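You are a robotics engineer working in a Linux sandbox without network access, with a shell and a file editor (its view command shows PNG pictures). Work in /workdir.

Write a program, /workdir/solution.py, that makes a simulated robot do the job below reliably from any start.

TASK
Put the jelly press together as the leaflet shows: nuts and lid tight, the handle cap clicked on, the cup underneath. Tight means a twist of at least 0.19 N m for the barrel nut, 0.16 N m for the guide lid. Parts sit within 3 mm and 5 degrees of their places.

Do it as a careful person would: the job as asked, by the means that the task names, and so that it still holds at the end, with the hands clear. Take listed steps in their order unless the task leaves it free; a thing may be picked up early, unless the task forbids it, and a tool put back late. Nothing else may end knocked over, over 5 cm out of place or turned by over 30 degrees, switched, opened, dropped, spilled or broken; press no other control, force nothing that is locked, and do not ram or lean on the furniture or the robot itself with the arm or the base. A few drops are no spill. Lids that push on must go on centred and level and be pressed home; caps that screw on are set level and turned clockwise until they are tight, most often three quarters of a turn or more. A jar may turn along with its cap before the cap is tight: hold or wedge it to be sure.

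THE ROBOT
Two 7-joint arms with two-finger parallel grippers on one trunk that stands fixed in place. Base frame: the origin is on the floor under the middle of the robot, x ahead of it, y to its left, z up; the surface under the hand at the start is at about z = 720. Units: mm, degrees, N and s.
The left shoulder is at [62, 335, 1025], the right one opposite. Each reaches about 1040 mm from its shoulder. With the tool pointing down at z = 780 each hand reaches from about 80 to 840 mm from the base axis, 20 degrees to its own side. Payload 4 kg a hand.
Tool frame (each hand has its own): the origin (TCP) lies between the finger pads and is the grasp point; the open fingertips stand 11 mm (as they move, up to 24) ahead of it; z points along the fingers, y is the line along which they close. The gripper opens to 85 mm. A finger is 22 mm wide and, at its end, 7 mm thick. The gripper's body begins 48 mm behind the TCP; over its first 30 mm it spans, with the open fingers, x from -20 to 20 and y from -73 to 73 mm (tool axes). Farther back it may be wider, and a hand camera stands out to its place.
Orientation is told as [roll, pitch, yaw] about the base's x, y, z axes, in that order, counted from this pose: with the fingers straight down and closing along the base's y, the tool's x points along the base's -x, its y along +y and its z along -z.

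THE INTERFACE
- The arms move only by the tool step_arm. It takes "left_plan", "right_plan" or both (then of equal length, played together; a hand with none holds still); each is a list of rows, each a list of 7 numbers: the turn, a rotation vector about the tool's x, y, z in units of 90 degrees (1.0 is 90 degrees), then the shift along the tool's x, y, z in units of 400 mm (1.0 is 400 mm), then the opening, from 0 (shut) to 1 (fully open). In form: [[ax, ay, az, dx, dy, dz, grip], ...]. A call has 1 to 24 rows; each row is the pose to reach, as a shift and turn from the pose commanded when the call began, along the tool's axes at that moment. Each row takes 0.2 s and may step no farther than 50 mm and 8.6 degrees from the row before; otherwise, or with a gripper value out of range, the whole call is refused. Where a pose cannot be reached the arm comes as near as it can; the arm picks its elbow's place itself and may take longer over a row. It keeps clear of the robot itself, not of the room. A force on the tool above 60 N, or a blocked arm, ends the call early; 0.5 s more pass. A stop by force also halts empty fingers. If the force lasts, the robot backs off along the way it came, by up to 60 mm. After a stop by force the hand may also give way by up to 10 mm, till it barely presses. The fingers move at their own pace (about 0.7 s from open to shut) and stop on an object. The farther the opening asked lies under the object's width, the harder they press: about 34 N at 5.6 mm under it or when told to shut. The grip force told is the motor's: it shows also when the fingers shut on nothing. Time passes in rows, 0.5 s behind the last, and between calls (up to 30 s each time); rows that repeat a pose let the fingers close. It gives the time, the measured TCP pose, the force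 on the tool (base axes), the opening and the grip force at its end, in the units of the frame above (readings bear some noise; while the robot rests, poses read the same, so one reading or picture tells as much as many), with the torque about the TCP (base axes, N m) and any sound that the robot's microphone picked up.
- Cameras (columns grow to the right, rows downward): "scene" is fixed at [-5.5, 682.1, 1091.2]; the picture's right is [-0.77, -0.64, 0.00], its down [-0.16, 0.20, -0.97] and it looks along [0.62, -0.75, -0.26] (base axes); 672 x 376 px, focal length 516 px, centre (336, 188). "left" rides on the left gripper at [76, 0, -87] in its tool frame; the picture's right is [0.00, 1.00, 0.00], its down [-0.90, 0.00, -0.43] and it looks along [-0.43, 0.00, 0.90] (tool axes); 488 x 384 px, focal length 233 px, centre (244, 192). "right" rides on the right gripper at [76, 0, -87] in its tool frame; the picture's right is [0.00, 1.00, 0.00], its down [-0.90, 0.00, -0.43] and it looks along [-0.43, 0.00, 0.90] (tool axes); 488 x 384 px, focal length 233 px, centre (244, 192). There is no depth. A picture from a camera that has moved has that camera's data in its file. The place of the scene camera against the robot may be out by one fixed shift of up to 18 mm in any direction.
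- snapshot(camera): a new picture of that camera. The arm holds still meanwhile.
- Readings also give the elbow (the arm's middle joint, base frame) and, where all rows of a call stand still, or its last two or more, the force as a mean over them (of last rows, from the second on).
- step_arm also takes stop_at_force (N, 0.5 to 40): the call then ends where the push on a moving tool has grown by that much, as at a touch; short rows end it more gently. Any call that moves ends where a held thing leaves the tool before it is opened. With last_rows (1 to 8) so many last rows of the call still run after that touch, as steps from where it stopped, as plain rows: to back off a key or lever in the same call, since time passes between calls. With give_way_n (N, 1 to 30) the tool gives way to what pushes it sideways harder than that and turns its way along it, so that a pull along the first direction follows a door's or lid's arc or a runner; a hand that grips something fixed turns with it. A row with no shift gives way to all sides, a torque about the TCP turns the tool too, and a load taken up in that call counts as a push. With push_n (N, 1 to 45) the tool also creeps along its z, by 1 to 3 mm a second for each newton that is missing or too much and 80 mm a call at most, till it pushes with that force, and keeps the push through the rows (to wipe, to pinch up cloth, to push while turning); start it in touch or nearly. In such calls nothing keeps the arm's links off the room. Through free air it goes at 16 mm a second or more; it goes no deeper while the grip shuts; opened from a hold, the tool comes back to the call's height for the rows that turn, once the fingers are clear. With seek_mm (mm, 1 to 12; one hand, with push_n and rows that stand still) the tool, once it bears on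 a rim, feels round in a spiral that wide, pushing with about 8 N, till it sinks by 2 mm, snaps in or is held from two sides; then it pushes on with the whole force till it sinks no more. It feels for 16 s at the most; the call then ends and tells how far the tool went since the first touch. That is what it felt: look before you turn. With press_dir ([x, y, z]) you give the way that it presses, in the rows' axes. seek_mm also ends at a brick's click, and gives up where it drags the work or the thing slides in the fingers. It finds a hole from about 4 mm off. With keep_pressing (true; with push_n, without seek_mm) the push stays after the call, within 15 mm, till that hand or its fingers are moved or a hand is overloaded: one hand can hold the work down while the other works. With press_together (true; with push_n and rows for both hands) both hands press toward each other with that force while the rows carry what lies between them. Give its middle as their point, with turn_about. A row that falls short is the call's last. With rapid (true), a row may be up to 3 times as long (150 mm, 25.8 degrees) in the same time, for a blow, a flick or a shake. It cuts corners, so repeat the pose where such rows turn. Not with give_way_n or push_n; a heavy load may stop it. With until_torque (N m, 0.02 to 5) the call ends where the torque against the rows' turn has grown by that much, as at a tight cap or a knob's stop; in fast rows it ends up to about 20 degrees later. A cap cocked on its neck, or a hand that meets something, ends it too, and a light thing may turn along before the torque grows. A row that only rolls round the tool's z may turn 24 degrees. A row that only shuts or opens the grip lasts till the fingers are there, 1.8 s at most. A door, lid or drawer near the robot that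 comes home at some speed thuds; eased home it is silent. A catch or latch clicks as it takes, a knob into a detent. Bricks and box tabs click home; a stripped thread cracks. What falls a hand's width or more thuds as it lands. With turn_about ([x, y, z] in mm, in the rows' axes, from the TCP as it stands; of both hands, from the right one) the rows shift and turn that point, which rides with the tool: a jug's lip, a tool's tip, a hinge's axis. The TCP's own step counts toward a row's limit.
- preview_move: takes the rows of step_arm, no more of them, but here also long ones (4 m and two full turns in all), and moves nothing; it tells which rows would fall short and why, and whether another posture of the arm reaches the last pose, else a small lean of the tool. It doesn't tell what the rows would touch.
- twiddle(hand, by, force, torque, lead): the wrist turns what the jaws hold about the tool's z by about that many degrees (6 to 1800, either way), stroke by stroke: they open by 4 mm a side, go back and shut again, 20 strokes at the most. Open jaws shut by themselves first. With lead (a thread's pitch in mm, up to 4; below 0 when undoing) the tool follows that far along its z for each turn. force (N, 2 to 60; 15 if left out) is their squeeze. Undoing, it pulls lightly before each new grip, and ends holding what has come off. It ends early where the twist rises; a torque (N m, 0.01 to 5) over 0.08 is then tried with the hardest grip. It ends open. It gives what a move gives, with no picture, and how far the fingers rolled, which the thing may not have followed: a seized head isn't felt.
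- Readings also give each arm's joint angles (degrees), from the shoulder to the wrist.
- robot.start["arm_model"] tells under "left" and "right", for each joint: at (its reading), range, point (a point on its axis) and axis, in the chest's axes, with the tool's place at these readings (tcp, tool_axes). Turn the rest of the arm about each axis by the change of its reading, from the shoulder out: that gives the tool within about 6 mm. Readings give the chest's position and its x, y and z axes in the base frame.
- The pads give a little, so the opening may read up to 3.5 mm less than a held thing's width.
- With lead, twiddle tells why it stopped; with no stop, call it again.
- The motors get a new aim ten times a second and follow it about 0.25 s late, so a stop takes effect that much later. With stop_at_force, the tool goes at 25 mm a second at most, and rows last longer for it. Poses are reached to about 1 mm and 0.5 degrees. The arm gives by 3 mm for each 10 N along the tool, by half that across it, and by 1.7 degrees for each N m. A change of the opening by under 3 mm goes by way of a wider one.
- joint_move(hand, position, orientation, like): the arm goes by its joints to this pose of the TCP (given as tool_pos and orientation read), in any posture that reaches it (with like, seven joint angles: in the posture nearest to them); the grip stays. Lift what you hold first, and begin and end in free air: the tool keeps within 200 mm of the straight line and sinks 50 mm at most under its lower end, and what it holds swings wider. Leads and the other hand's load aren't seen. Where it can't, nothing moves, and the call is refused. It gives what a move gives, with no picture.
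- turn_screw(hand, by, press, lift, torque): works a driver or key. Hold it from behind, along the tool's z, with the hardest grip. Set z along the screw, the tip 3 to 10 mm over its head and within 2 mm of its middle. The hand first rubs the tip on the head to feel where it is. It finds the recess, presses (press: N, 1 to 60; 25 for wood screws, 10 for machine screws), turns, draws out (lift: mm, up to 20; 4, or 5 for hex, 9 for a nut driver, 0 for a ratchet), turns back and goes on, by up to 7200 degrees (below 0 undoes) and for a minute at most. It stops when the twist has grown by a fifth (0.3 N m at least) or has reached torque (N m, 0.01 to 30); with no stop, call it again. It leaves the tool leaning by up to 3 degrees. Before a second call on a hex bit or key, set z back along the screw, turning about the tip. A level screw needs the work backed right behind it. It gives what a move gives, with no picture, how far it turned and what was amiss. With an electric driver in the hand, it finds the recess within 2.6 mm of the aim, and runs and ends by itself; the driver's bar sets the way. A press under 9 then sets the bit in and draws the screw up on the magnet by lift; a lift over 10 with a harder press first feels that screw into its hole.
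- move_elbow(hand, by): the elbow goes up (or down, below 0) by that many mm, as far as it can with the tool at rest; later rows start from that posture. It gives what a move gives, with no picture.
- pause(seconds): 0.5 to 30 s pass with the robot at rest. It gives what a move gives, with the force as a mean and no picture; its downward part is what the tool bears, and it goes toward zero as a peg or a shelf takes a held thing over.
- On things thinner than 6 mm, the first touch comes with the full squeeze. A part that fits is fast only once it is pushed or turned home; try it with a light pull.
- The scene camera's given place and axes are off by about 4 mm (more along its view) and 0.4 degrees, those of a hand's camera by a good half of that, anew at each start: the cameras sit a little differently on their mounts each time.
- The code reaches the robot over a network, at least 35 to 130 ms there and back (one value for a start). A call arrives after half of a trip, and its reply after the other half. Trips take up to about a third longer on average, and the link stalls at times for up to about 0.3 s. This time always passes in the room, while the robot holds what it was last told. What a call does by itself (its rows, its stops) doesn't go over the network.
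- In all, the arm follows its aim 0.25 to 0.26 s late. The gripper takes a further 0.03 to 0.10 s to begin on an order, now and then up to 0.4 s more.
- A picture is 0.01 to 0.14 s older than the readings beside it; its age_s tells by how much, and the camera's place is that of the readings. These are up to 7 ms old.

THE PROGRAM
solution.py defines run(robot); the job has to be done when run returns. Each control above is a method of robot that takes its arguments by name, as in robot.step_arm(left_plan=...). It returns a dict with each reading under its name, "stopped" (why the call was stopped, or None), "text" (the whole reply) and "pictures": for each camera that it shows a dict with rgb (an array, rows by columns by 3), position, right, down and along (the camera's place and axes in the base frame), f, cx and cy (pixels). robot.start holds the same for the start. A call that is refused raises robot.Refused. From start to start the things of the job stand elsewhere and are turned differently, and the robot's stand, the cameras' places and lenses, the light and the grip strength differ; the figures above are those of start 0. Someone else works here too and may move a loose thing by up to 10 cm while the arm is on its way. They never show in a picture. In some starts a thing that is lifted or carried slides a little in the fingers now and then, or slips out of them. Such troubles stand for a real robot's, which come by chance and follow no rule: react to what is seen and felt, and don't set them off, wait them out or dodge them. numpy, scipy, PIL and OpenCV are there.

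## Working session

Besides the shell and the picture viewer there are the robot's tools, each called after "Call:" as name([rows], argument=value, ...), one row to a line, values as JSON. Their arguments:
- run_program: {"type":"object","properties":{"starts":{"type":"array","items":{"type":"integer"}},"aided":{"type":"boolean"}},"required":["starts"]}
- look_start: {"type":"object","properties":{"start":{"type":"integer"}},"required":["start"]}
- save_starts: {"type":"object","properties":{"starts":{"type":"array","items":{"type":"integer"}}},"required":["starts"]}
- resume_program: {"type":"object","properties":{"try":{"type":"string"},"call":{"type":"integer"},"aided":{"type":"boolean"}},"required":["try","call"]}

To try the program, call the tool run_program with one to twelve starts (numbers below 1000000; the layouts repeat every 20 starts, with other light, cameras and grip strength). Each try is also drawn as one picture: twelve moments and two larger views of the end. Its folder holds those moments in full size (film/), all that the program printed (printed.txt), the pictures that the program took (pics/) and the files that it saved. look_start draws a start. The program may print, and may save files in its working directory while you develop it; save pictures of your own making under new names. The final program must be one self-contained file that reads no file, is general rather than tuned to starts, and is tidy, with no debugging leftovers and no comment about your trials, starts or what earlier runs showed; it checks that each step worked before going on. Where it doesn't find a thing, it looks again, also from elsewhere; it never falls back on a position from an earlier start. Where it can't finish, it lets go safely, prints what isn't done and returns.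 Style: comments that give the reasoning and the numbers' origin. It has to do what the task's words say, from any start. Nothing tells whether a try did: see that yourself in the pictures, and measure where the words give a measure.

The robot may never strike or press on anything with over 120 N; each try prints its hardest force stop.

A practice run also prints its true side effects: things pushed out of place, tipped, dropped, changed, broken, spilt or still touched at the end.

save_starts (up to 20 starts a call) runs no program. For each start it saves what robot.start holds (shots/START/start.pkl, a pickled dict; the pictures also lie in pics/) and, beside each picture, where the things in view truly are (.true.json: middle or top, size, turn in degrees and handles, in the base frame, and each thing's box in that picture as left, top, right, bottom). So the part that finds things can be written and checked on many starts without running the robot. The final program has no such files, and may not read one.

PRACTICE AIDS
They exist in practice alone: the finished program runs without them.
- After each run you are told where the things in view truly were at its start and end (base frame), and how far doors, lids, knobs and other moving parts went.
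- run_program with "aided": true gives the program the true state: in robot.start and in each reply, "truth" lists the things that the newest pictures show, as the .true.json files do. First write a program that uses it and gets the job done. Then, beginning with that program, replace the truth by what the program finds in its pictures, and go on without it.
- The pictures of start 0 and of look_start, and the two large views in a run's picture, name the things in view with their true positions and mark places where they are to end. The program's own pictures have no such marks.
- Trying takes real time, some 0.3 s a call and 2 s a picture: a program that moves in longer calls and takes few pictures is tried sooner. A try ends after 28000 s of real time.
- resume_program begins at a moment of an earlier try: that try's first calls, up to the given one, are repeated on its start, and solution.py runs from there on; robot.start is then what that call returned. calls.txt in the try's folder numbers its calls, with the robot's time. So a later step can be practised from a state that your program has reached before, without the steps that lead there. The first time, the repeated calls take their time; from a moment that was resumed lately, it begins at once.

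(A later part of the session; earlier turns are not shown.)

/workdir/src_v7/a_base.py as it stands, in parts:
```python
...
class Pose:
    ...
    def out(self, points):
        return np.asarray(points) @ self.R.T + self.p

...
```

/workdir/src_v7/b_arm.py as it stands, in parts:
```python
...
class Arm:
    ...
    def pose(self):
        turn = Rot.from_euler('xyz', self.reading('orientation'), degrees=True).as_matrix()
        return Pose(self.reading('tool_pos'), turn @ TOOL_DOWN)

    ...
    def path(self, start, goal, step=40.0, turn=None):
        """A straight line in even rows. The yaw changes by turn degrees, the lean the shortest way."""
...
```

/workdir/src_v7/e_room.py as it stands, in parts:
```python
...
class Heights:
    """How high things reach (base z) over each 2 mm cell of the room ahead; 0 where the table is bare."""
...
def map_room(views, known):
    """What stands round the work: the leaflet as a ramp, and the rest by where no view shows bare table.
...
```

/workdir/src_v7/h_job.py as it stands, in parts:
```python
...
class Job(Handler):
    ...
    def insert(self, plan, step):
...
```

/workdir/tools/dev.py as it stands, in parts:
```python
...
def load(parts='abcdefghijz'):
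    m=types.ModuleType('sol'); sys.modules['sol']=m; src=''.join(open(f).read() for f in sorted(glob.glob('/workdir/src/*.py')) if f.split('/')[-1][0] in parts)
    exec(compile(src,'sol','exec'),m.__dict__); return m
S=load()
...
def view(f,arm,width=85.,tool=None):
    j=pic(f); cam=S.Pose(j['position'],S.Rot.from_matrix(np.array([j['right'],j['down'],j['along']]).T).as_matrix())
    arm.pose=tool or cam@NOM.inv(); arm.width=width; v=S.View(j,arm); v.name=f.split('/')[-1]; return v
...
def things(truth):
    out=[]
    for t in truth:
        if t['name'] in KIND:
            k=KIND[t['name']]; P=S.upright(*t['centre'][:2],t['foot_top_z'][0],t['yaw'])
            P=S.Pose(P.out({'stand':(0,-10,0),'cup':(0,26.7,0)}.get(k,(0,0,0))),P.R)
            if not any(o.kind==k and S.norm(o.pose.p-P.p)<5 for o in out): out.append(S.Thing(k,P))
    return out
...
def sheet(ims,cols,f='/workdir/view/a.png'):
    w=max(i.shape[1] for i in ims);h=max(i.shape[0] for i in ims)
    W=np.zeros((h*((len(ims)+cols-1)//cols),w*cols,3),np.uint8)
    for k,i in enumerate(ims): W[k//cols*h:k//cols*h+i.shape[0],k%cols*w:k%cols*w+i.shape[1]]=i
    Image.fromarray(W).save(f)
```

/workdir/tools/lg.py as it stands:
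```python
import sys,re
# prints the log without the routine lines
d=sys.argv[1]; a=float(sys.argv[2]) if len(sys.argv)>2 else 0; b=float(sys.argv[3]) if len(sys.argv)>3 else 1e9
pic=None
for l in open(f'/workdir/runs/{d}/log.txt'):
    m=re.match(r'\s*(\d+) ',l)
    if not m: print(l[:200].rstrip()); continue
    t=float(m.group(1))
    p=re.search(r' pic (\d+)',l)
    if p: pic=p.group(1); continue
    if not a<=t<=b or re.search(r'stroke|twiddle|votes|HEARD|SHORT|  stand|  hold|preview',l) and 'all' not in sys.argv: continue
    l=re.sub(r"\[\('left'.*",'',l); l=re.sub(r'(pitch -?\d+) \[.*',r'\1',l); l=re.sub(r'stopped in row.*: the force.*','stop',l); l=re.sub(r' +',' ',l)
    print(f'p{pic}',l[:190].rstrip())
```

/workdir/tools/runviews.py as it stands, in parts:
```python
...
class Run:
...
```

View /workdir/runs/030_start135/film.png

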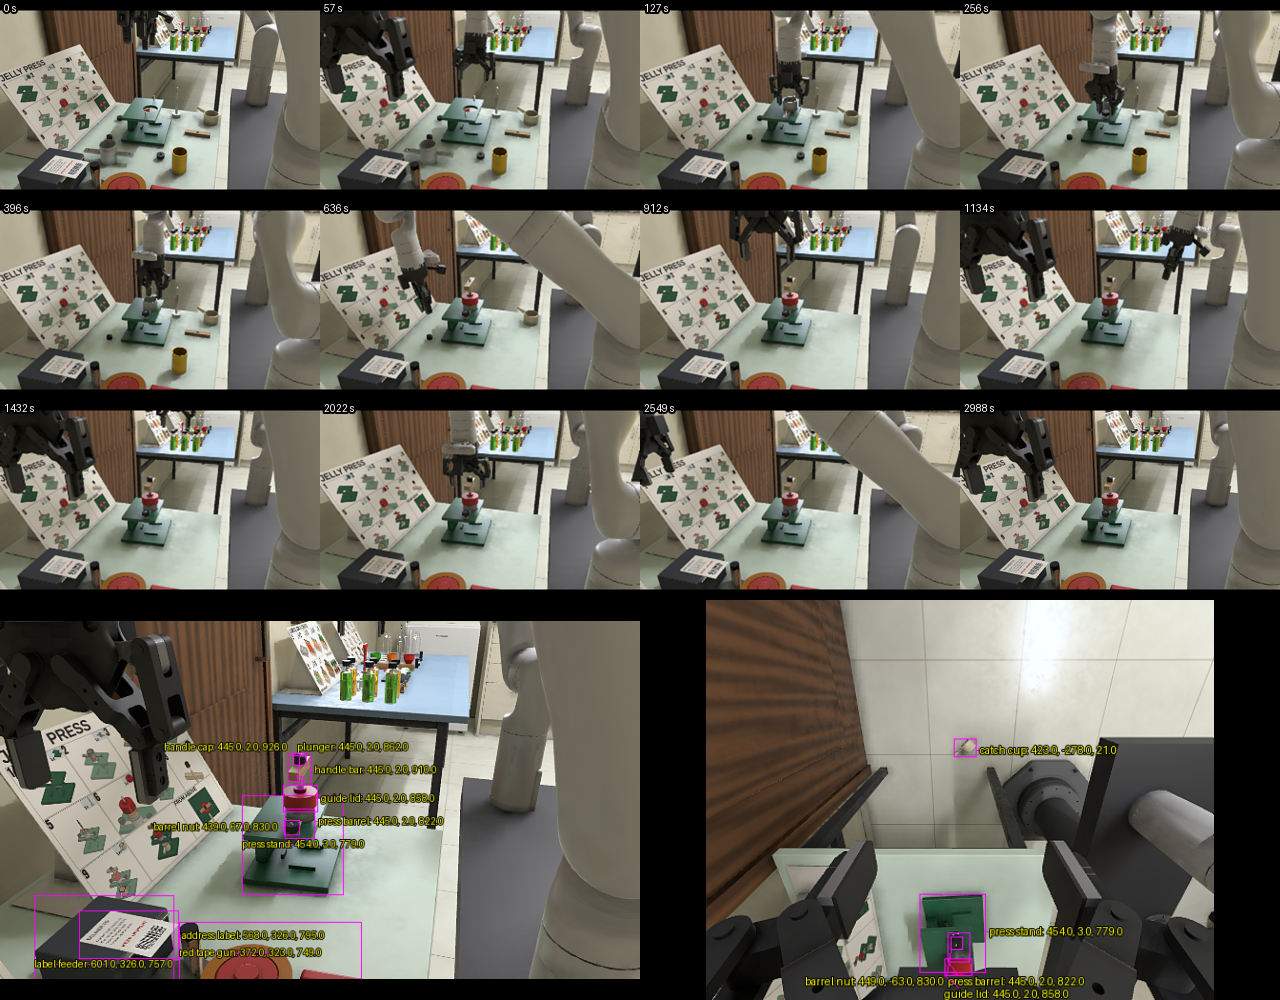

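```bash
cd /workdir; grep -n snapshot runs/030_start135/calls.txt | awk '$2>640 && $2<960' | tr '\n' ';'; echo; awk '$2>700 && $2<900' runs/030_start135/calls.txt | tr '\n' ';'; echo; ls runs/030_start135/pics | sed -n 75,130p | tr '\n' ' '; cat runs/030_start135/pics/$(ls runs/030_start135/pics | grep json | sed -n 45p); cat tools/cases.py | head -50
```

```text
392:392 642.5 s snapshot;396:396 648.1 s snapshot;406:406 657.6 s snapshot;418:418 673.7 s snapshot;423:423 679.5 s snapshot;430:430 690.2 s snapshot;433:433 695.0 s snapshot;436:436 699.7 s snapshot;440:440 736.2 s snapshot;443:443 740.2 s snapshot;446:446 744.1 s snapshot;449:449 747.9 s snapshot;456:456 790.3 s snapshot;460:460 795.3 s snapshot;469:469 809.1 s snapshot;472:472 813.9 s snapshot;475:475 818.6 s snapshot;479:479 856.8 s snapshot;482:482 861.0 s snapshot;485:485 864.9 s snapshot;488:488 868.9 s snapshot;495:495 915.1 s snapshot;498:498 919.2 s snapshot;505:505 937.2 s snapshot;508:508 940.7 s snapshot;511:511 949.5 s snapshot;514:514 953.7 s snapshot;517:517 957.8 s snapshot;
437 728.9 s step_arm;438 734.2 s step_arm;439 736.2 s step_arm;440 736.2 s snapshot;441 737.0 s step_arm;442 740.2 s step_arm;443 740.2 s snapshot;444 741.1 s step_arm;445 744.0 s step_arm;446 744.1 s snapshot;447 744.9 s step_arm;448 747.9 s step_arm;449 747.9 s snapshot;450 777.0 s step_arm;451 782.3 s step_arm;452 784.3 s step_arm;453 784.3 s preview_move;454 785.1 s step_arm;455 790.2 s step_arm;456 790.3 s snapshot;457 791.1 s step_arm;458 794.5 s step_arm;459 795.3 s step_arm;460 795.3 s snapshot;461 796.3 s step_arm;462 797.9 s step_arm;463 798.8 s step_arm;464 799.9 s step_arm;465 801.1 s step_arm;466 801.9 s step_arm;467 807.3 s step_arm;468 808.8 s step_arm;469 809.1 s snapshot;470 810.0 s step_arm;471 813.9 s step_arm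;472 813.9 s snapshot;473 814.8 s step_arm;474 818.5 s step_arm;475 818.6 s snapshot;476 848.7 s step_arm;477 854.0 s step_arm;478 856.8 s step_arm;479 856.8 s snapshot;480 857.7 s step_arm;481 861.0 s step_arm;482 861.0 s snapshot;483 861.9 s step_arm;484 864.8 s step_arm;485 864.9 s snapshot;486 865.7 s step_arm;487 868.7 s step_arm;488 868.9 s snapshot;489 899.8 s step_arm;
1058_left.json 1058_left.png 1062_left.json 1062_left.png 1065_left.json 1065_left.png 1068_left.json 1068_left.png 1073_left.json 1073_left.png 1076_left.json 1076_left.png 1079_left.json 1079_left.png 1085_right.json 1085_right.png 1088_right.json 1088_right.png 1091_right.json 1091_right.png 1095_right.json 1095_right.png 1098_right.json 1098_right.png 1101_right.json 1101_right.png 1104_right.json 1104_right.png 114_left.json 114_left.png 199_left.json 199_left.png 203_left.json 203_left.png 208_left.json 208_left.png 216_left.json 216_left.png 308_left.json 308_left.png 311_left.json 311_left.png 315_left.json 315_left.png 326_left.json 326_left.png 330_left.json 330_left.png 337_left.json 337_left.png 341_left.json 341_left.png 351_left.json 351_left.png 355_left.json 355_left.png {"position": [278.4, -171.0, 1036.9], "right": [0.7122, 0.7019, -0.0022], "down": [0.5591, -0.5655, 0.6063], "along": [0.4244, -0.4331, -0.7952], "f": 232.6, "cx": 244.0, "cy": 192.0, "age_s": 0.038}import sys; sys.path.insert(0,'/workdir/tools')
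from runviews import *
def cases(pattern='021_start*'):
    out=[]
    for d in sorted(glob.glob('/workdir/runs/'+pattern)):
        r=Run(d); r.name=d.split('start')[-1]
        for c in pickle.load(open(d+'/cases.pkl','rb')):
            if c['truth'] and c['truth']['centre'][2]>700:
                t=c['truth']; c['run']=r; c['plain']=t['foot_top_z'][0]<722 and (t['tilt']<3 or (c['kind']=='bar' and t['tilt']>177)); c['name']=f"{r.name}{c['kind']}{c['step']}"; out.append(c)
    return out
def crop(v,c,half=55,size=210,ths=(),others=()):
    cam=v.camera(); uv=v.project(np.array(c,float)); r=v.f*half/cam.into(c)[2]; k=size/(2*r)
    im=cv2.warpAffine((255*(v.rgb/255.)**.7).astype('u1'),np.array([[k,0,size/2-k*uv[0]],[0,k,size/2-k*uv[1]]]),(size,size),flags=cv2.INTER_CUBIC)
    for t in ths:
        for p in (v.outline(t,others)[1]-uv)*k+size/2: cv2.circle(im,(int(round(p[0])),int(round(p[1]))),0 if size<250 else 1,(255,0,255),-1)
    return np.ascontiguousarray(im[::-1,::-1])
NAME={v:k for k,v in KIND.items()}
def injected(pattern):
    """cases from whole runs: the views after a drop"""
    out=[]
    for d in sorted(glob.glob('/workdir/runs/'+pattern)):
        r=Run(d); r.name=d.split('/')[-1].replace('_start','s')[1:]
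        for i,l in r.marks('DROP')+r.marks('left the tool'):
            kind=re.search(r'(DROP|carrying the) (\w+)',l).group(2)
            T=[t for j in range(i+1,i+4) for t in r.V[j]['truth'] if t['name']==NAME[kind] and all(S.norm(o.middle-t['centre'])>10 for o in r.things(i+1) if o.kind==kind)]
            if T and T[-1]['centre'][2]>700:
                t=T[-1]; out.append(dict(kind=kind,run=r,truth=t,views=(i+1,i+4,i+8),name=r.name+kind,spot=None,plain=t['foot_top_z'][0]<722 and t['tilt']<3))
    return out
```

```bash
cd /workdir; python3 - <<'E'
import cv2,glob,numpy as np,os,json
d='runs/030_start135/pics/'
fs=sorted(glob.glob(d+'*.png'),key=lambda f:int(os.path.basename(f).split('_')[0]))
print([os.path.basename(f) for f in fs][40:70])
sel=[f for f in fs if 415<=int(os.path.basename(f).split('_')[0])<=478]
ims=[]
for f in sel:
    im=cv2.imread(f); j=json.load(open(f[:-3]+'json'))
    cv2.putText(im,os.path.basename(f)+' '+str([round(v) for v in j['position']]),(5,15),0,.5,(255,0,255),1); ims.append(im)
while len(ims)%4: ims.append(0*ims[0])
cv2.imwrite('view/a.png',np.vstack([np.hstack(ims[i:i+4]) for i in range(0,len(ims),4)]))
E
```

```text
['411_left.png', '415_left.png', '427_left.png', '432_left.png', '436_left.png', '440_left.png', '450_left.png', '463_left.png', '468_left.png', '475_left.png', '478_left.png', '481_left.png', '486_left.png', '489_left.png', '492_left.png', '495_left.png', '503_right.png', '507_right.png', '516_right.png', '519_right.png', '523_right.png', '527_right.png', '530_right.png', '534_right.png', '537_right.png', '545_left.png', '548_left.png', '555_right.png', '558_right.png', '561_right.png']
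```

View /workdir/view/a.png

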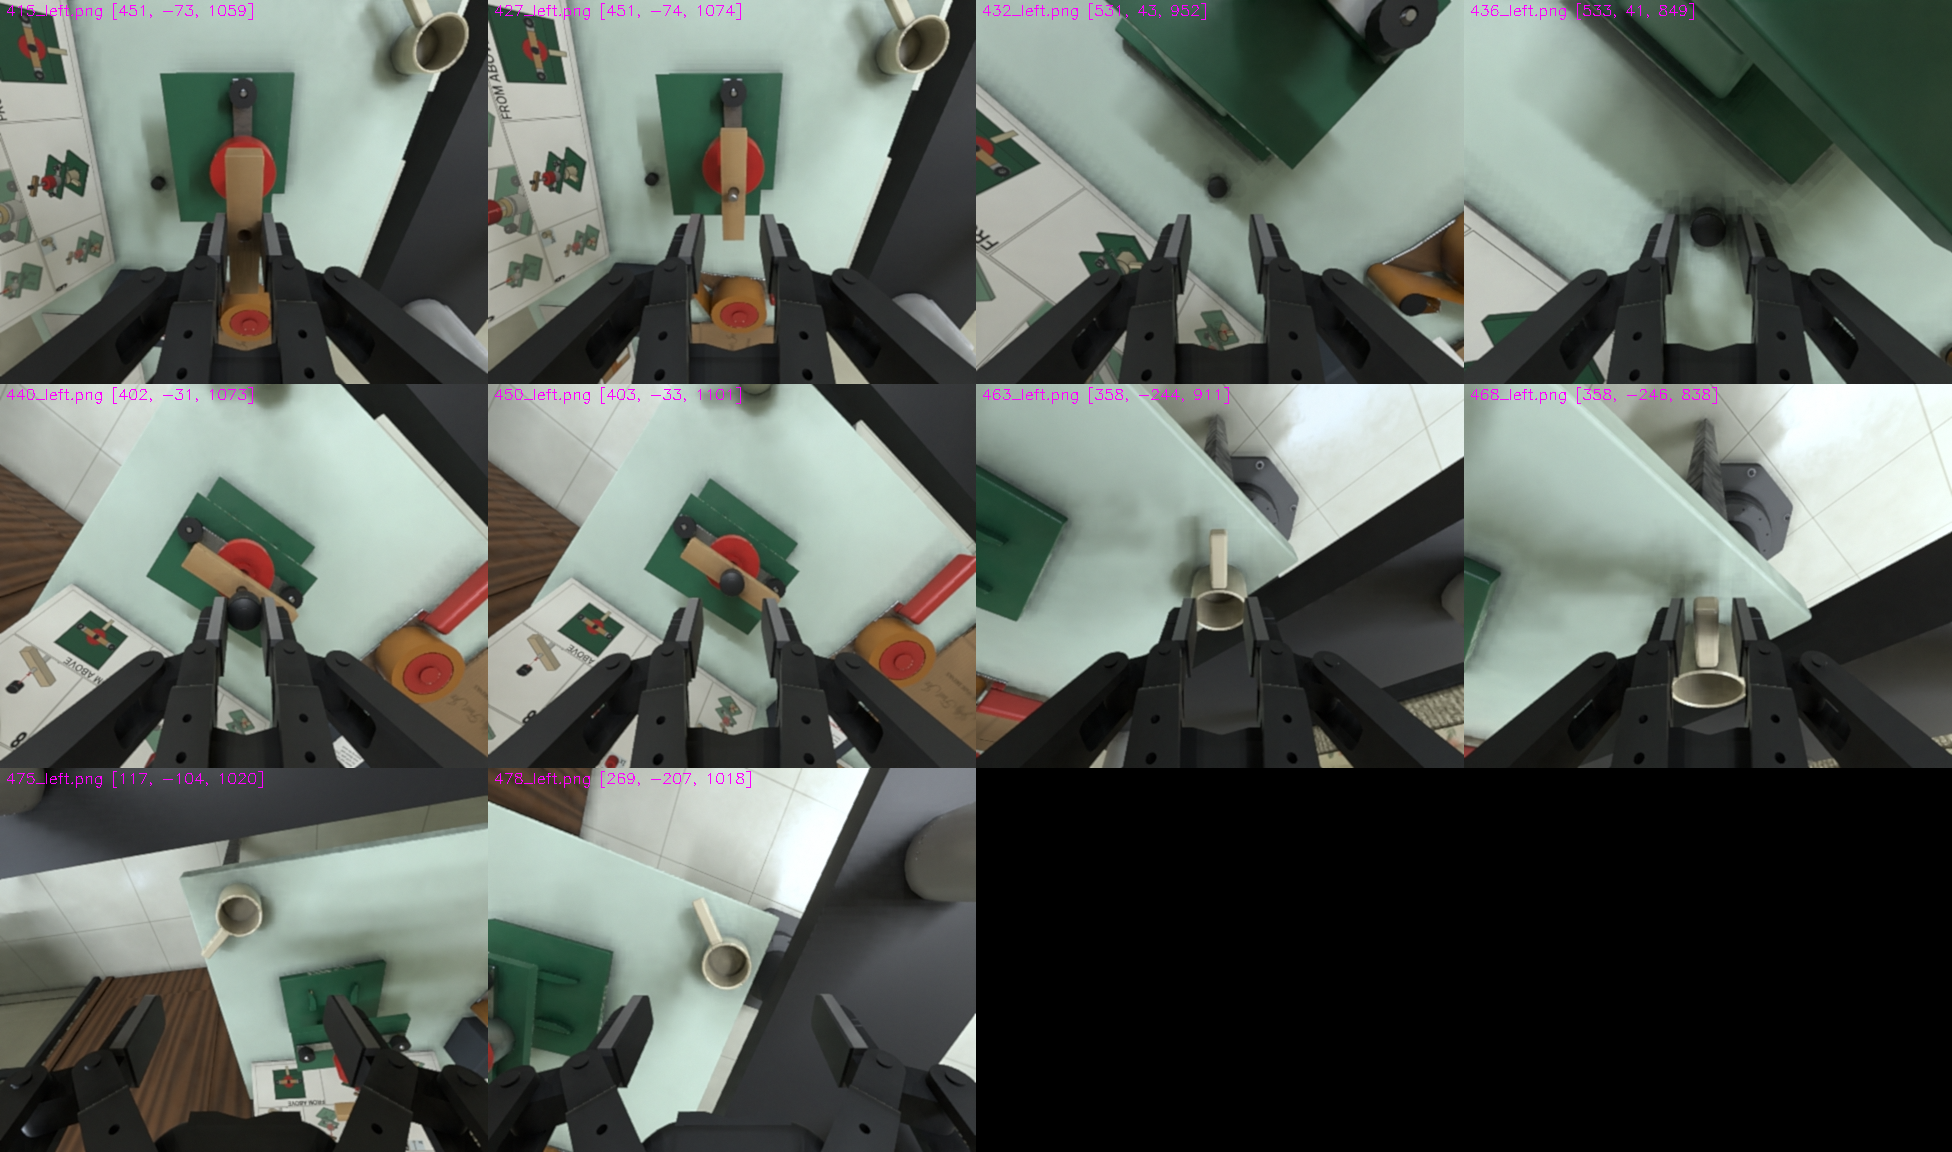

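```bash
cd /workdir; python3 - <<'E'
import cv2,glob,numpy as np,os,json
d='runs/030_start135/pics/'
fs=sorted(glob.glob(d+'*.png'),key=lambda f:int(os.path.basename(f).split('_')[0]))
sel=[f for f in fs if 486<=int(os.path.basename(f).split('_')[0])<=527]
ims=[]
for f in sel:
    im=cv2.imread(f); j=json.load(open(f[:-3]+'json'))
    cv2.putText(im,os.path.basename(f)+' '+str([round(v) for v in j['position']]),(5,15),0,.5,(255,0,255),1); ims.append(im)
while len(ims)%4: ims.append(0*ims[0])
cv2.imwrite('view/a.png',np.vstack([np.hstack(ims[i:i+4]) for i in range(0,len(ims),4)]))
E
```

```text
(no output)
```

View /workdir/view/a.png

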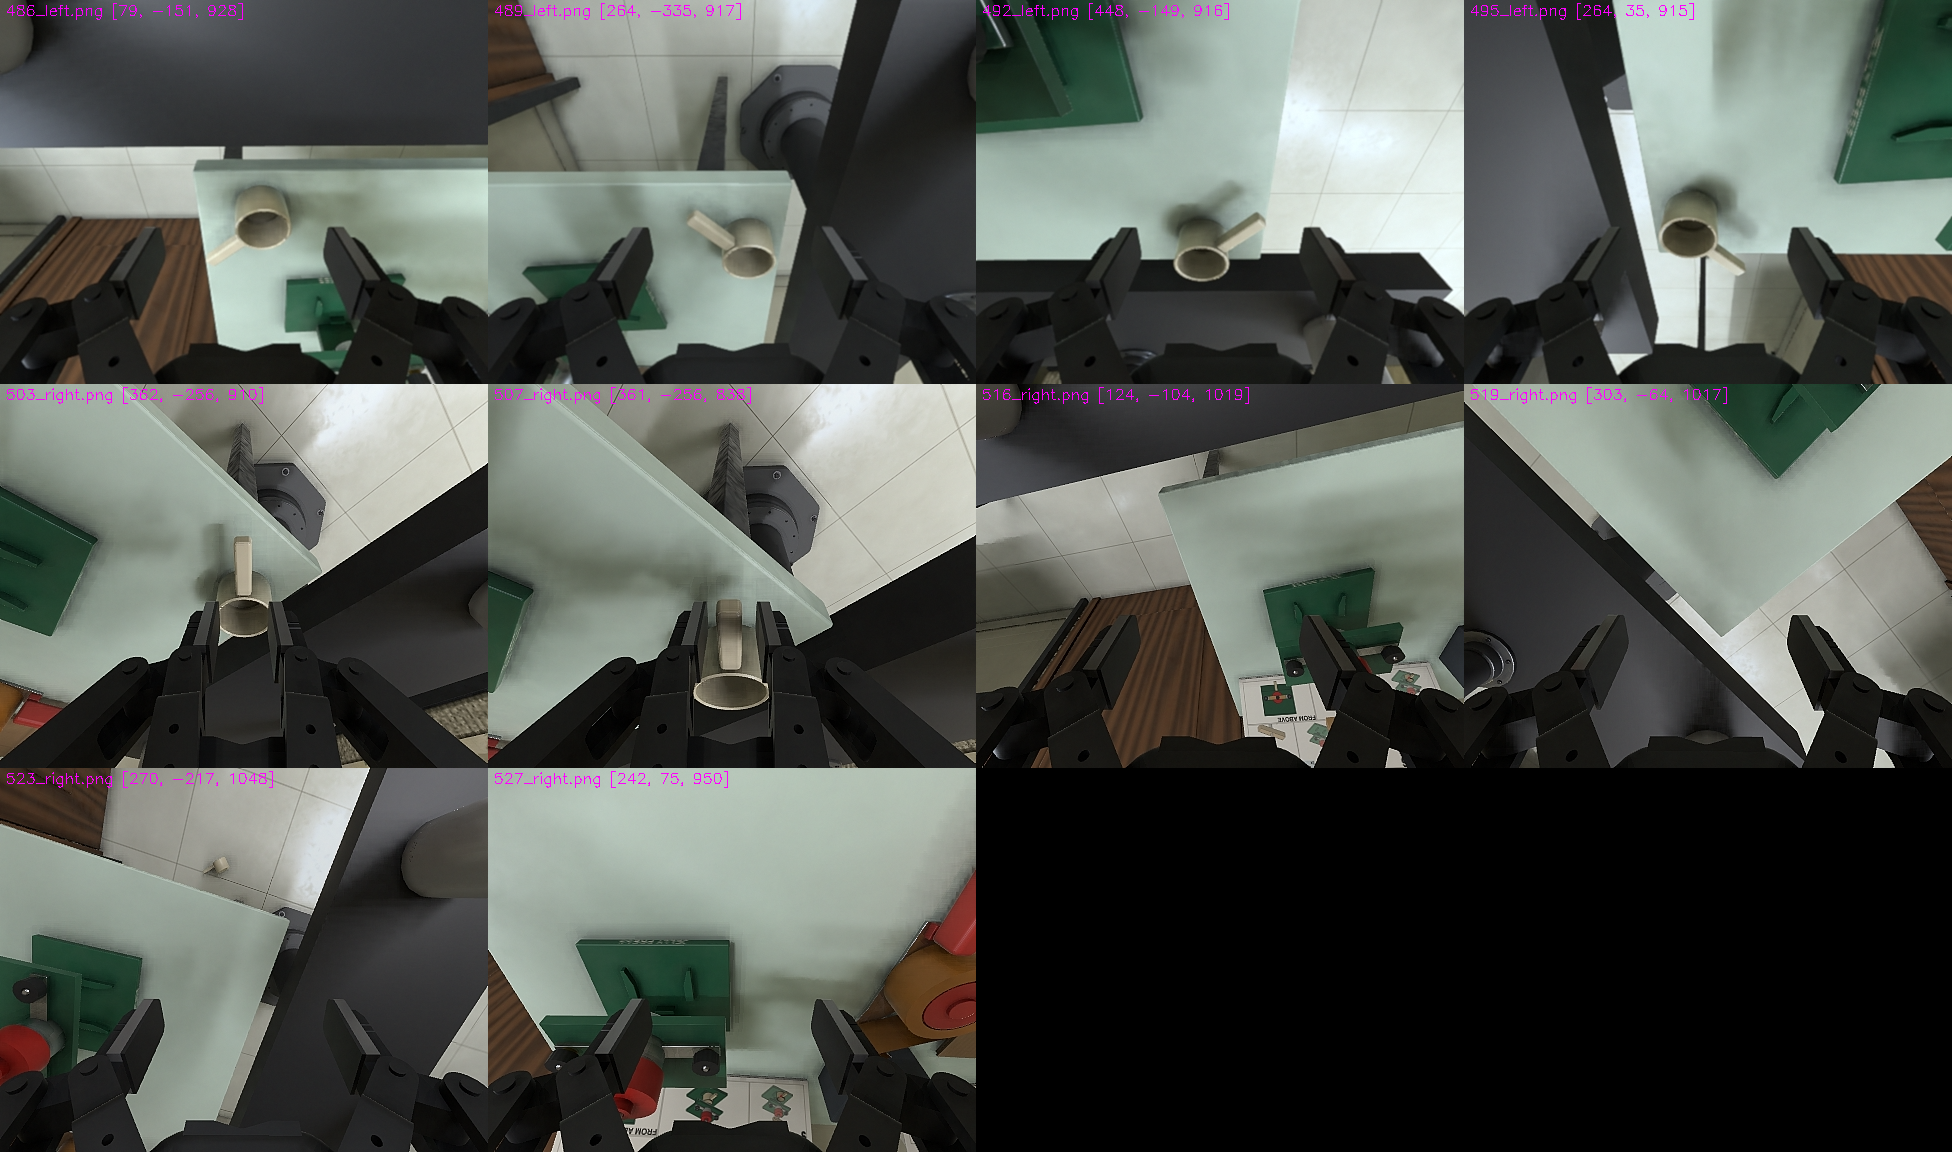

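```bash
cd /workdir; cat tools/runviews.py; cat tools/replan.py; cat tools/plan_all.py; python3 tools/lg.py 026_start100 | grep -E "TROUBLE|found cap|pushed" | tail -20
```

```text
import sys; sys.path.insert(0,'/workdir/tools')
from dev import *
OWN={'stand': (0, 10, 59.5), 'cup': (0, -26.7, 21), 'barrel': (0, 0, 30), 'nut': (0, 0, 8), 'basket': (0, 0, 33.5), 'plunger': (0, 0, 64.5), 'lid': (0, 0, 16), 'bar': (0, 0, 7), 'cap': (0, 0, 8)}
class Run:
    def __init__(s,d):
        s.d=d if d.startswith('/') else '/workdir/runs/'+d; s.V=pickle.load(open(s.d+'/views.pkl','rb')); s.fs=[f for f in sorted(glob.glob(s.d+'/pics/*.png'),key=lambda f:int(f.split('/')[-1].split('_')[0])) if '/000_' not in f]
        s.log=open(s.d+'/log.txt').read().splitlines()
    def view(s,i):
        r=s.V[i]; a=FakeArm(r['side']); a.mount=r['mount'].copy() if r['mount'].any() else [q for q in s.V if q['side']==r['side']][-1]['mount'].copy(); a.camera_at=r['camera_at']
        return view(s.fs[i],a,r['width'],S.Pose(r['p'],r['R']))
    def things(s,i): return [S.Thing(k,S.Pose(p,R)) for k,p,R in s.V[i]['things']]
    def err(s,i,th):
        T=[t for t in s.V[i]['truth'] if KIND.get(t['name'])==th.kind]
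        if not T: return np.full(3,np.nan),None
        c=th.pose.out(OWN[th.kind]); t=min(T,key=lambda t:S.norm(c-t['centre'])); return c-t['centre'],t
    def marks(s,word):
        out=[];i=None
        for l in s.log:
            m=re.search(r' pic (\d+)',l)
            if m: i=int(m.group(1))
            elif word in l: out.append((i,l))
        return out
"""offline planning at a picture of a run, with that run's real map: replan.py run:pic:kind ..."""
import sys; sys.path.insert(0,'/workdir/tools')
from cases import *
import plan_all
from multiprocessing import Pool
cv2.setNumThreads(1)
def job_at(run,i):
    r=Run(run); job,_=plan_all.scene(int(run.split('start')[-1])%20); first=r.things(12)
    job.first_spots=np.array([t.middle for t in first]); job.room,job.likely_room=S.map_room([r.view(k) for k in range(12)],first)
    th=r.things(i); job.stand=th[0]; near=lambda t:any(S.norm(t.pose.p-s.place(job.stand.pose).p)<8 for s in S.STEPS if s.kind==t.kind)
    job.built=[t for t in th[1:] if near(t)]; job.loose=[t for t in th[1:] if not near(t)]
    return job,r
def one(a):
    run,i,kind=a.split(':'); job,r=job_at(run,int(i)); t0=time.time(); part=[p for p in job.loose if p.kind==kind][0]
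    step=[s for s in S.STEPS if s.kind==kind][0]; out=[]; im=np.dstack([(job.likely_room.grid>0)*120,(job.room.grid>0)*120,(S.Heights(things=job.things()).grid>0)*255]).astype('u1')
    try:
        for _ in range(6):
            pl=next(filter(None,job.plans(part,step)),None)
            if not pl: out.append("NONE"); break
            g=pl.tool(pl.part.pose)
            for u,v in job.room.cells(g.out(S.hand_points(pl.hold.opening))[g.out(S.hand_points(pl.hold.opening))[:,2]<805]).astype(int): im[v,u]=255
            if not pl.onto_table: out.append('PUT%s'%pl.arm.side[0]); break
            pl.part.pose=pl.way[0].raised(-10)
            out.append('%s%s %s lean%.0f at%s cost%.0f->%.0f;'%(pl.part.kind,'' if job.wary else '(bold)',pl.arm.side[0],np.degrees(np.arccos(-g.R[2,2])),pl.hold.tool.p.round(),pl.cost,np.degrees(np.arccos(pl.part.pose.R[2,2].clip(-1,1)))))
    except S.Trouble as e: out.append('NONE')
    print(a,*out,'%.0fs'%(time.time()-t0),flush=True)
    return np.ascontiguousarray(im[150:550,80:430].transpose(1,0,2)[::-1,::-1])
if __name__=='__main__':
    with Pool(2) as pool: sheet(pool.map(one,sys.argv[1:],1),3)
import sys; sys.path.insert(0,'/workdir/tools')
from dev import *
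class FakeRobot:
    class Refused(Exception): pass
    def __init__(s,st): s.start=st
    def preview_move(s,**k): return {'text':'ok'}
def setpose(job,arm,P):
    arm.aim=P; job.link.last=dict(job.link.last); L=job.link.last
    L[arm.side+'_tool_pos']=P.p; L[arm.side+'_orientation']=S.Rot.from_matrix(P.R@S.TOOL_DOWN).as_euler('xyz',degrees=True)
    L[arm.side+'_joint angles']=[0,10,0,80,0,80]+[arm.sign*arm.roll_at(P)]
def scene(s):
    st=pickle.load(open(f'/workdir/shots/{s}/start.pkl','rb')); T={}
    for c in ['scene','left','right']:
        for t in json.load(open(f'/workdir/shots/{s}/pics/000_{c}.true.json'))['things']: T[(t['name'],tuple(t['centre']))]=t
    T=list(T.values())
    if s in STARTS: T+=pickle.load(open(f'/workdir/runs/011_start{s}/truth.pkl','rb'))
    th=things(T); job=S.Job(FakeRobot(st)); job.stand=[t for t in th if t.kind=='stand'][0]; job.loose=[t for t in th if t.kind!='stand']
    for a in job.arms: setpose(job,a,S.tool_pose((440,480*a.sign,1080),-90*a.sign))
    job.use=lambda arm:None; job.first_spots=np.array([t.middle for t in job.things()]); job.log=[]
    def sd(p): p.part.pose=p.way[0].raised(-S.SET_DOWN); job.log.append(f'[aside {p.part.kind} {p.arm.side} {p.part.pose.p[:2].round()} {p.part.pose.yaw:.0f}]')

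    job.sd=sd; lf=[t for t in T if t['name']=='leaflet' and abs(t['centre'][1])<300]
    if lf:
        foot=S.upright(*lf[0]['centre'][:2],720,lf[0]['yaw']); foot=S.Pose(foot.out((0,-99,0)),foot.R)
        xy=np.dstack(np.meshgrid(np.arange(601)*2.,np.arange(601)*2.-600,)+(np.zeros((601,601)),)); x,y,_=np.moveaxis(foot.into(xy),-1,0)
        m=(y>0)&(abs(x)<260); job.room.grid[m]=720+np.minimum(1.73*y[m],275)
    return job,bool(lf)
if __name__=='__main__':
  for s in map(int,sys.argv[1:] or range(20)):
    job,lf=scene(s); out=[]; t0=time.time()
    for step in S.STEPS:
        parts=[p for p in job.loose if p.kind==step.kind]
        part=min(parts,key=lambda p:S.norm(p.pose.p-step.place(job.stand.pose).p))
        try:
            pl=next(filter(None,job.plans(part,step)))
            if pl.onto_table: job.sd(pl); out.append(job.log[-1]); pl=next(filter(None,job.plans(part,step)))
            g=pl.tool(part.pose)
            cl=S.Heights(job.room,job.things(part)).clearance([g],S.hand_points(pl.hold.opening))[0]
            out.append(f"{step.kind[:4]}:{pl.arm.side[0].upper()}{np.degrees(np.arcsin(g.R[2,0])):+.0f}"+(f"/c{cl:.0f}" if cl<14 else '')+('/side' if step.kind=='cup' and S.norm(pl.way[0].p-pl.way[1].p)>100 else ''))
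            for a in job.arms: setpose(job,a,pl.tool(pl.way[-1]).raised(40) if a is pl.arm else S.tool_pose((440,480*a.sign,1080),-90*a.sign))
        except S.Trouble as e: out.append(step.kind.upper()+':NONE')
        job.loose.remove(part); job.built.append(S.Thing(step.kind,step.place(job.stand.pose)))
    print(s,'' if lf else '(no leaflet)',' '.join(out),f'{time.time()-t0:.0f}s',flush=True)
p51  718 pushed 10.9
p51  734 pushed 11.0
p51  737 pushed 10.9
p51  737 TROUBLE the cap stays 11 mm above its seat
p57  788 pushed 9.5
p57  805 pushed 9.4
p57  808 pushed 9.4
p57  808 TROUBLE the cap stays 9 mm above its seat
p72  934 pushed 8.6
p72  951 pushed 8.7
p72  954 pushed 8.6
p72  954 TROUBLE the cap stays 9 mm above its seat
p78  1015 pushed 10.6
p78  1032 pushed 10.6
p78  1034 pushed 10.5
p78  1034 TROUBLE the cap stays 11 mm above its seat
p84  1086 pushed 10.4
p84  1103 pushed 10.4
p84  1106 pushed 10.4
p84  1106 TROUBLE the cap stays 10 mm above its seat
```

```bash
cd /workdir; export OMP_NUM_THREADS=1 OPENBLAS_NUM_THREADS=1; cat tools/dev.py | head -40; cat > tools/maps.py <<'E'
"""caches the first things and both maps of runs; draws them"""
import sys; sys.path.insert(0,'/workdir/tools')
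from cases import *
from multiprocessing import Pool
cv2.setNumThreads(1)
def one(d):
    r=Run(d); first=r.things(12); out=S.map_room([r.view(k) for k in range(12)],first)
    im=np.dstack([(out[1].grid>0)*120,(out[0].grid>0)*120,(S.Heights(things=first).grid>0)*255]).astype('u1')
    pickle.dump(([(t.kind,t.pose.p,t.pose.R) for t in first],[o.grid for o in out]),open('/tmp/map_%s.pkl'%d.split('start')[-1],'wb'))
    im=np.ascontiguousarray(im[50:601,0:520].transpose(1,0,2)[::-1,::-1]); im=cv2.resize(im,None,fx=.6,fy=.6)
    cv2.putText(im,d.split('start')[-1],(4,14),0,.5,(255,255,255),1); return im
if __name__=='__main__':
    ds=sorted(glob.glob('/workdir/runs/026_start10[0-9]')+glob.glob('/workdir/runs/026_start11[01]')+glob.glob('/workdir/runs/029_start11[2-9]'))
    with Pool(2) as pool: sheet(pool.map(one,ds,1),5)
E
time python3 tools/maps.py
```

```text
import sys,glob,json,pickle,re,time,types
import numpy as np, cv2
from PIL import Image
np.set_printoptions(suppress=True,linewidth=200)
def load(parts='abcdefghijz'):
    m=types.ModuleType('sol'); sys.modules['sol']=m; src=''.join(open(f).read() for f in sorted(glob.glob('/workdir/src/*.py')) if f.split('/')[-1][0] in parts)
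    exec(compile(src,'sol','exec'),m.__dict__); return m
S=load()
class FakeArm:
    def __init__(s,side): s.side=side; s.mount=np.zeros(6); s.camera_at=np.array([75.7,0,-87.4]); s.width=85.; s.pose=None
NOM=S.Pose((75.6,0,-87.3),np.array([[0,1,0],[-.9028,0,-.43],[-.43,0,.9028]]).T)
def pic(f):
    j=json.load(open(f[:-4]+'.json')); j['rgb']=np.array(Image.open(f).convert('RGB')); return j
def view(f,arm,width=85.,tool=None):
    j=pic(f); cam=S.Pose(j['position'],S.Rot.from_matrix(np.array([j['right'],j['down'],j['along']]).T).as_matrix())
    arm.pose=tool or cam@NOM.inv(); arm.width=width; v=S.View(j,arm); v.name=f.split('/')[-1]; return v
KIND={'press stand':'stand','catch cup':'cup','press barrel':'barrel','pierced basket':'basket','plunger':'plunger','handle bar':'bar','barrel nut':'nut','guide lid':'lid','handle cap':'cap'}
def things(truth):
    out=[]
    for t in truth:
        if t['name'] in KIND:
            k=KIND[t['name']]; P=S.upright(*t['centre'][:2],t['foot_top_z'][0],t['yaw'])
            P=S.Pose(P.out({'stand':(0,-10,0),'cup':(0,26.7,0)}.get(k,(0,0,0))),P.R)
            if not any(o.kind==k and S.norm(o.pose.p-P.p)<5 for o in out): out.append(S.Thing(k,P))
    return out
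def survey(s,run='011'):
    d=f'/workdir/runs/{run}_start{s}'; arms={k:FakeArm(k) for k in('left','right')}
    L=[l for l in open(d+'/log.txt') if l.startswith(('far','near','ring'))]
    fs=[f for f in sorted(glob.glob(d+'/pics/*.png')) if '000_' not in f]; V=[]
    for l,f in zip(L,fs):
        a=[np.array(x.split(),float) for x in re.findall(r'\[(.*?)\]',l)]
        V.append(view(f,arms[l.split()[1]],tool=S.Pose(a[0],S.Rot.from_euler('xyz',a[1],degrees=True).as_matrix()@S.TOOL_DOWN)))
    return V,arms,pickle.load(open(d+'/truth.pkl','rb'))
STARTS=[0,1,3,5,9,11,12,13,14,16,18,19]
def draw(v,ths,sc=2,crop=None,others=None,mask=False,size=None):
    uvs=[v.outline(t,ths if others is None else others)[1] for t in ths]; uv=np.vstack(uvs)
    lo,hi=np.array([0,0]),np.array([488,384])
    if crop and len(uv): lo=np.maximum(uv.min(0)-crop,0).astype(int);hi=np.minimum(uv.max(0)+crop,hi).astype(int)
    if size: sc=size/max(hi-lo)
    im=(255*(v.rgb/255.)**.7)
real	0m16.561s
user	0m29.061s
sys	0m2.078s
```

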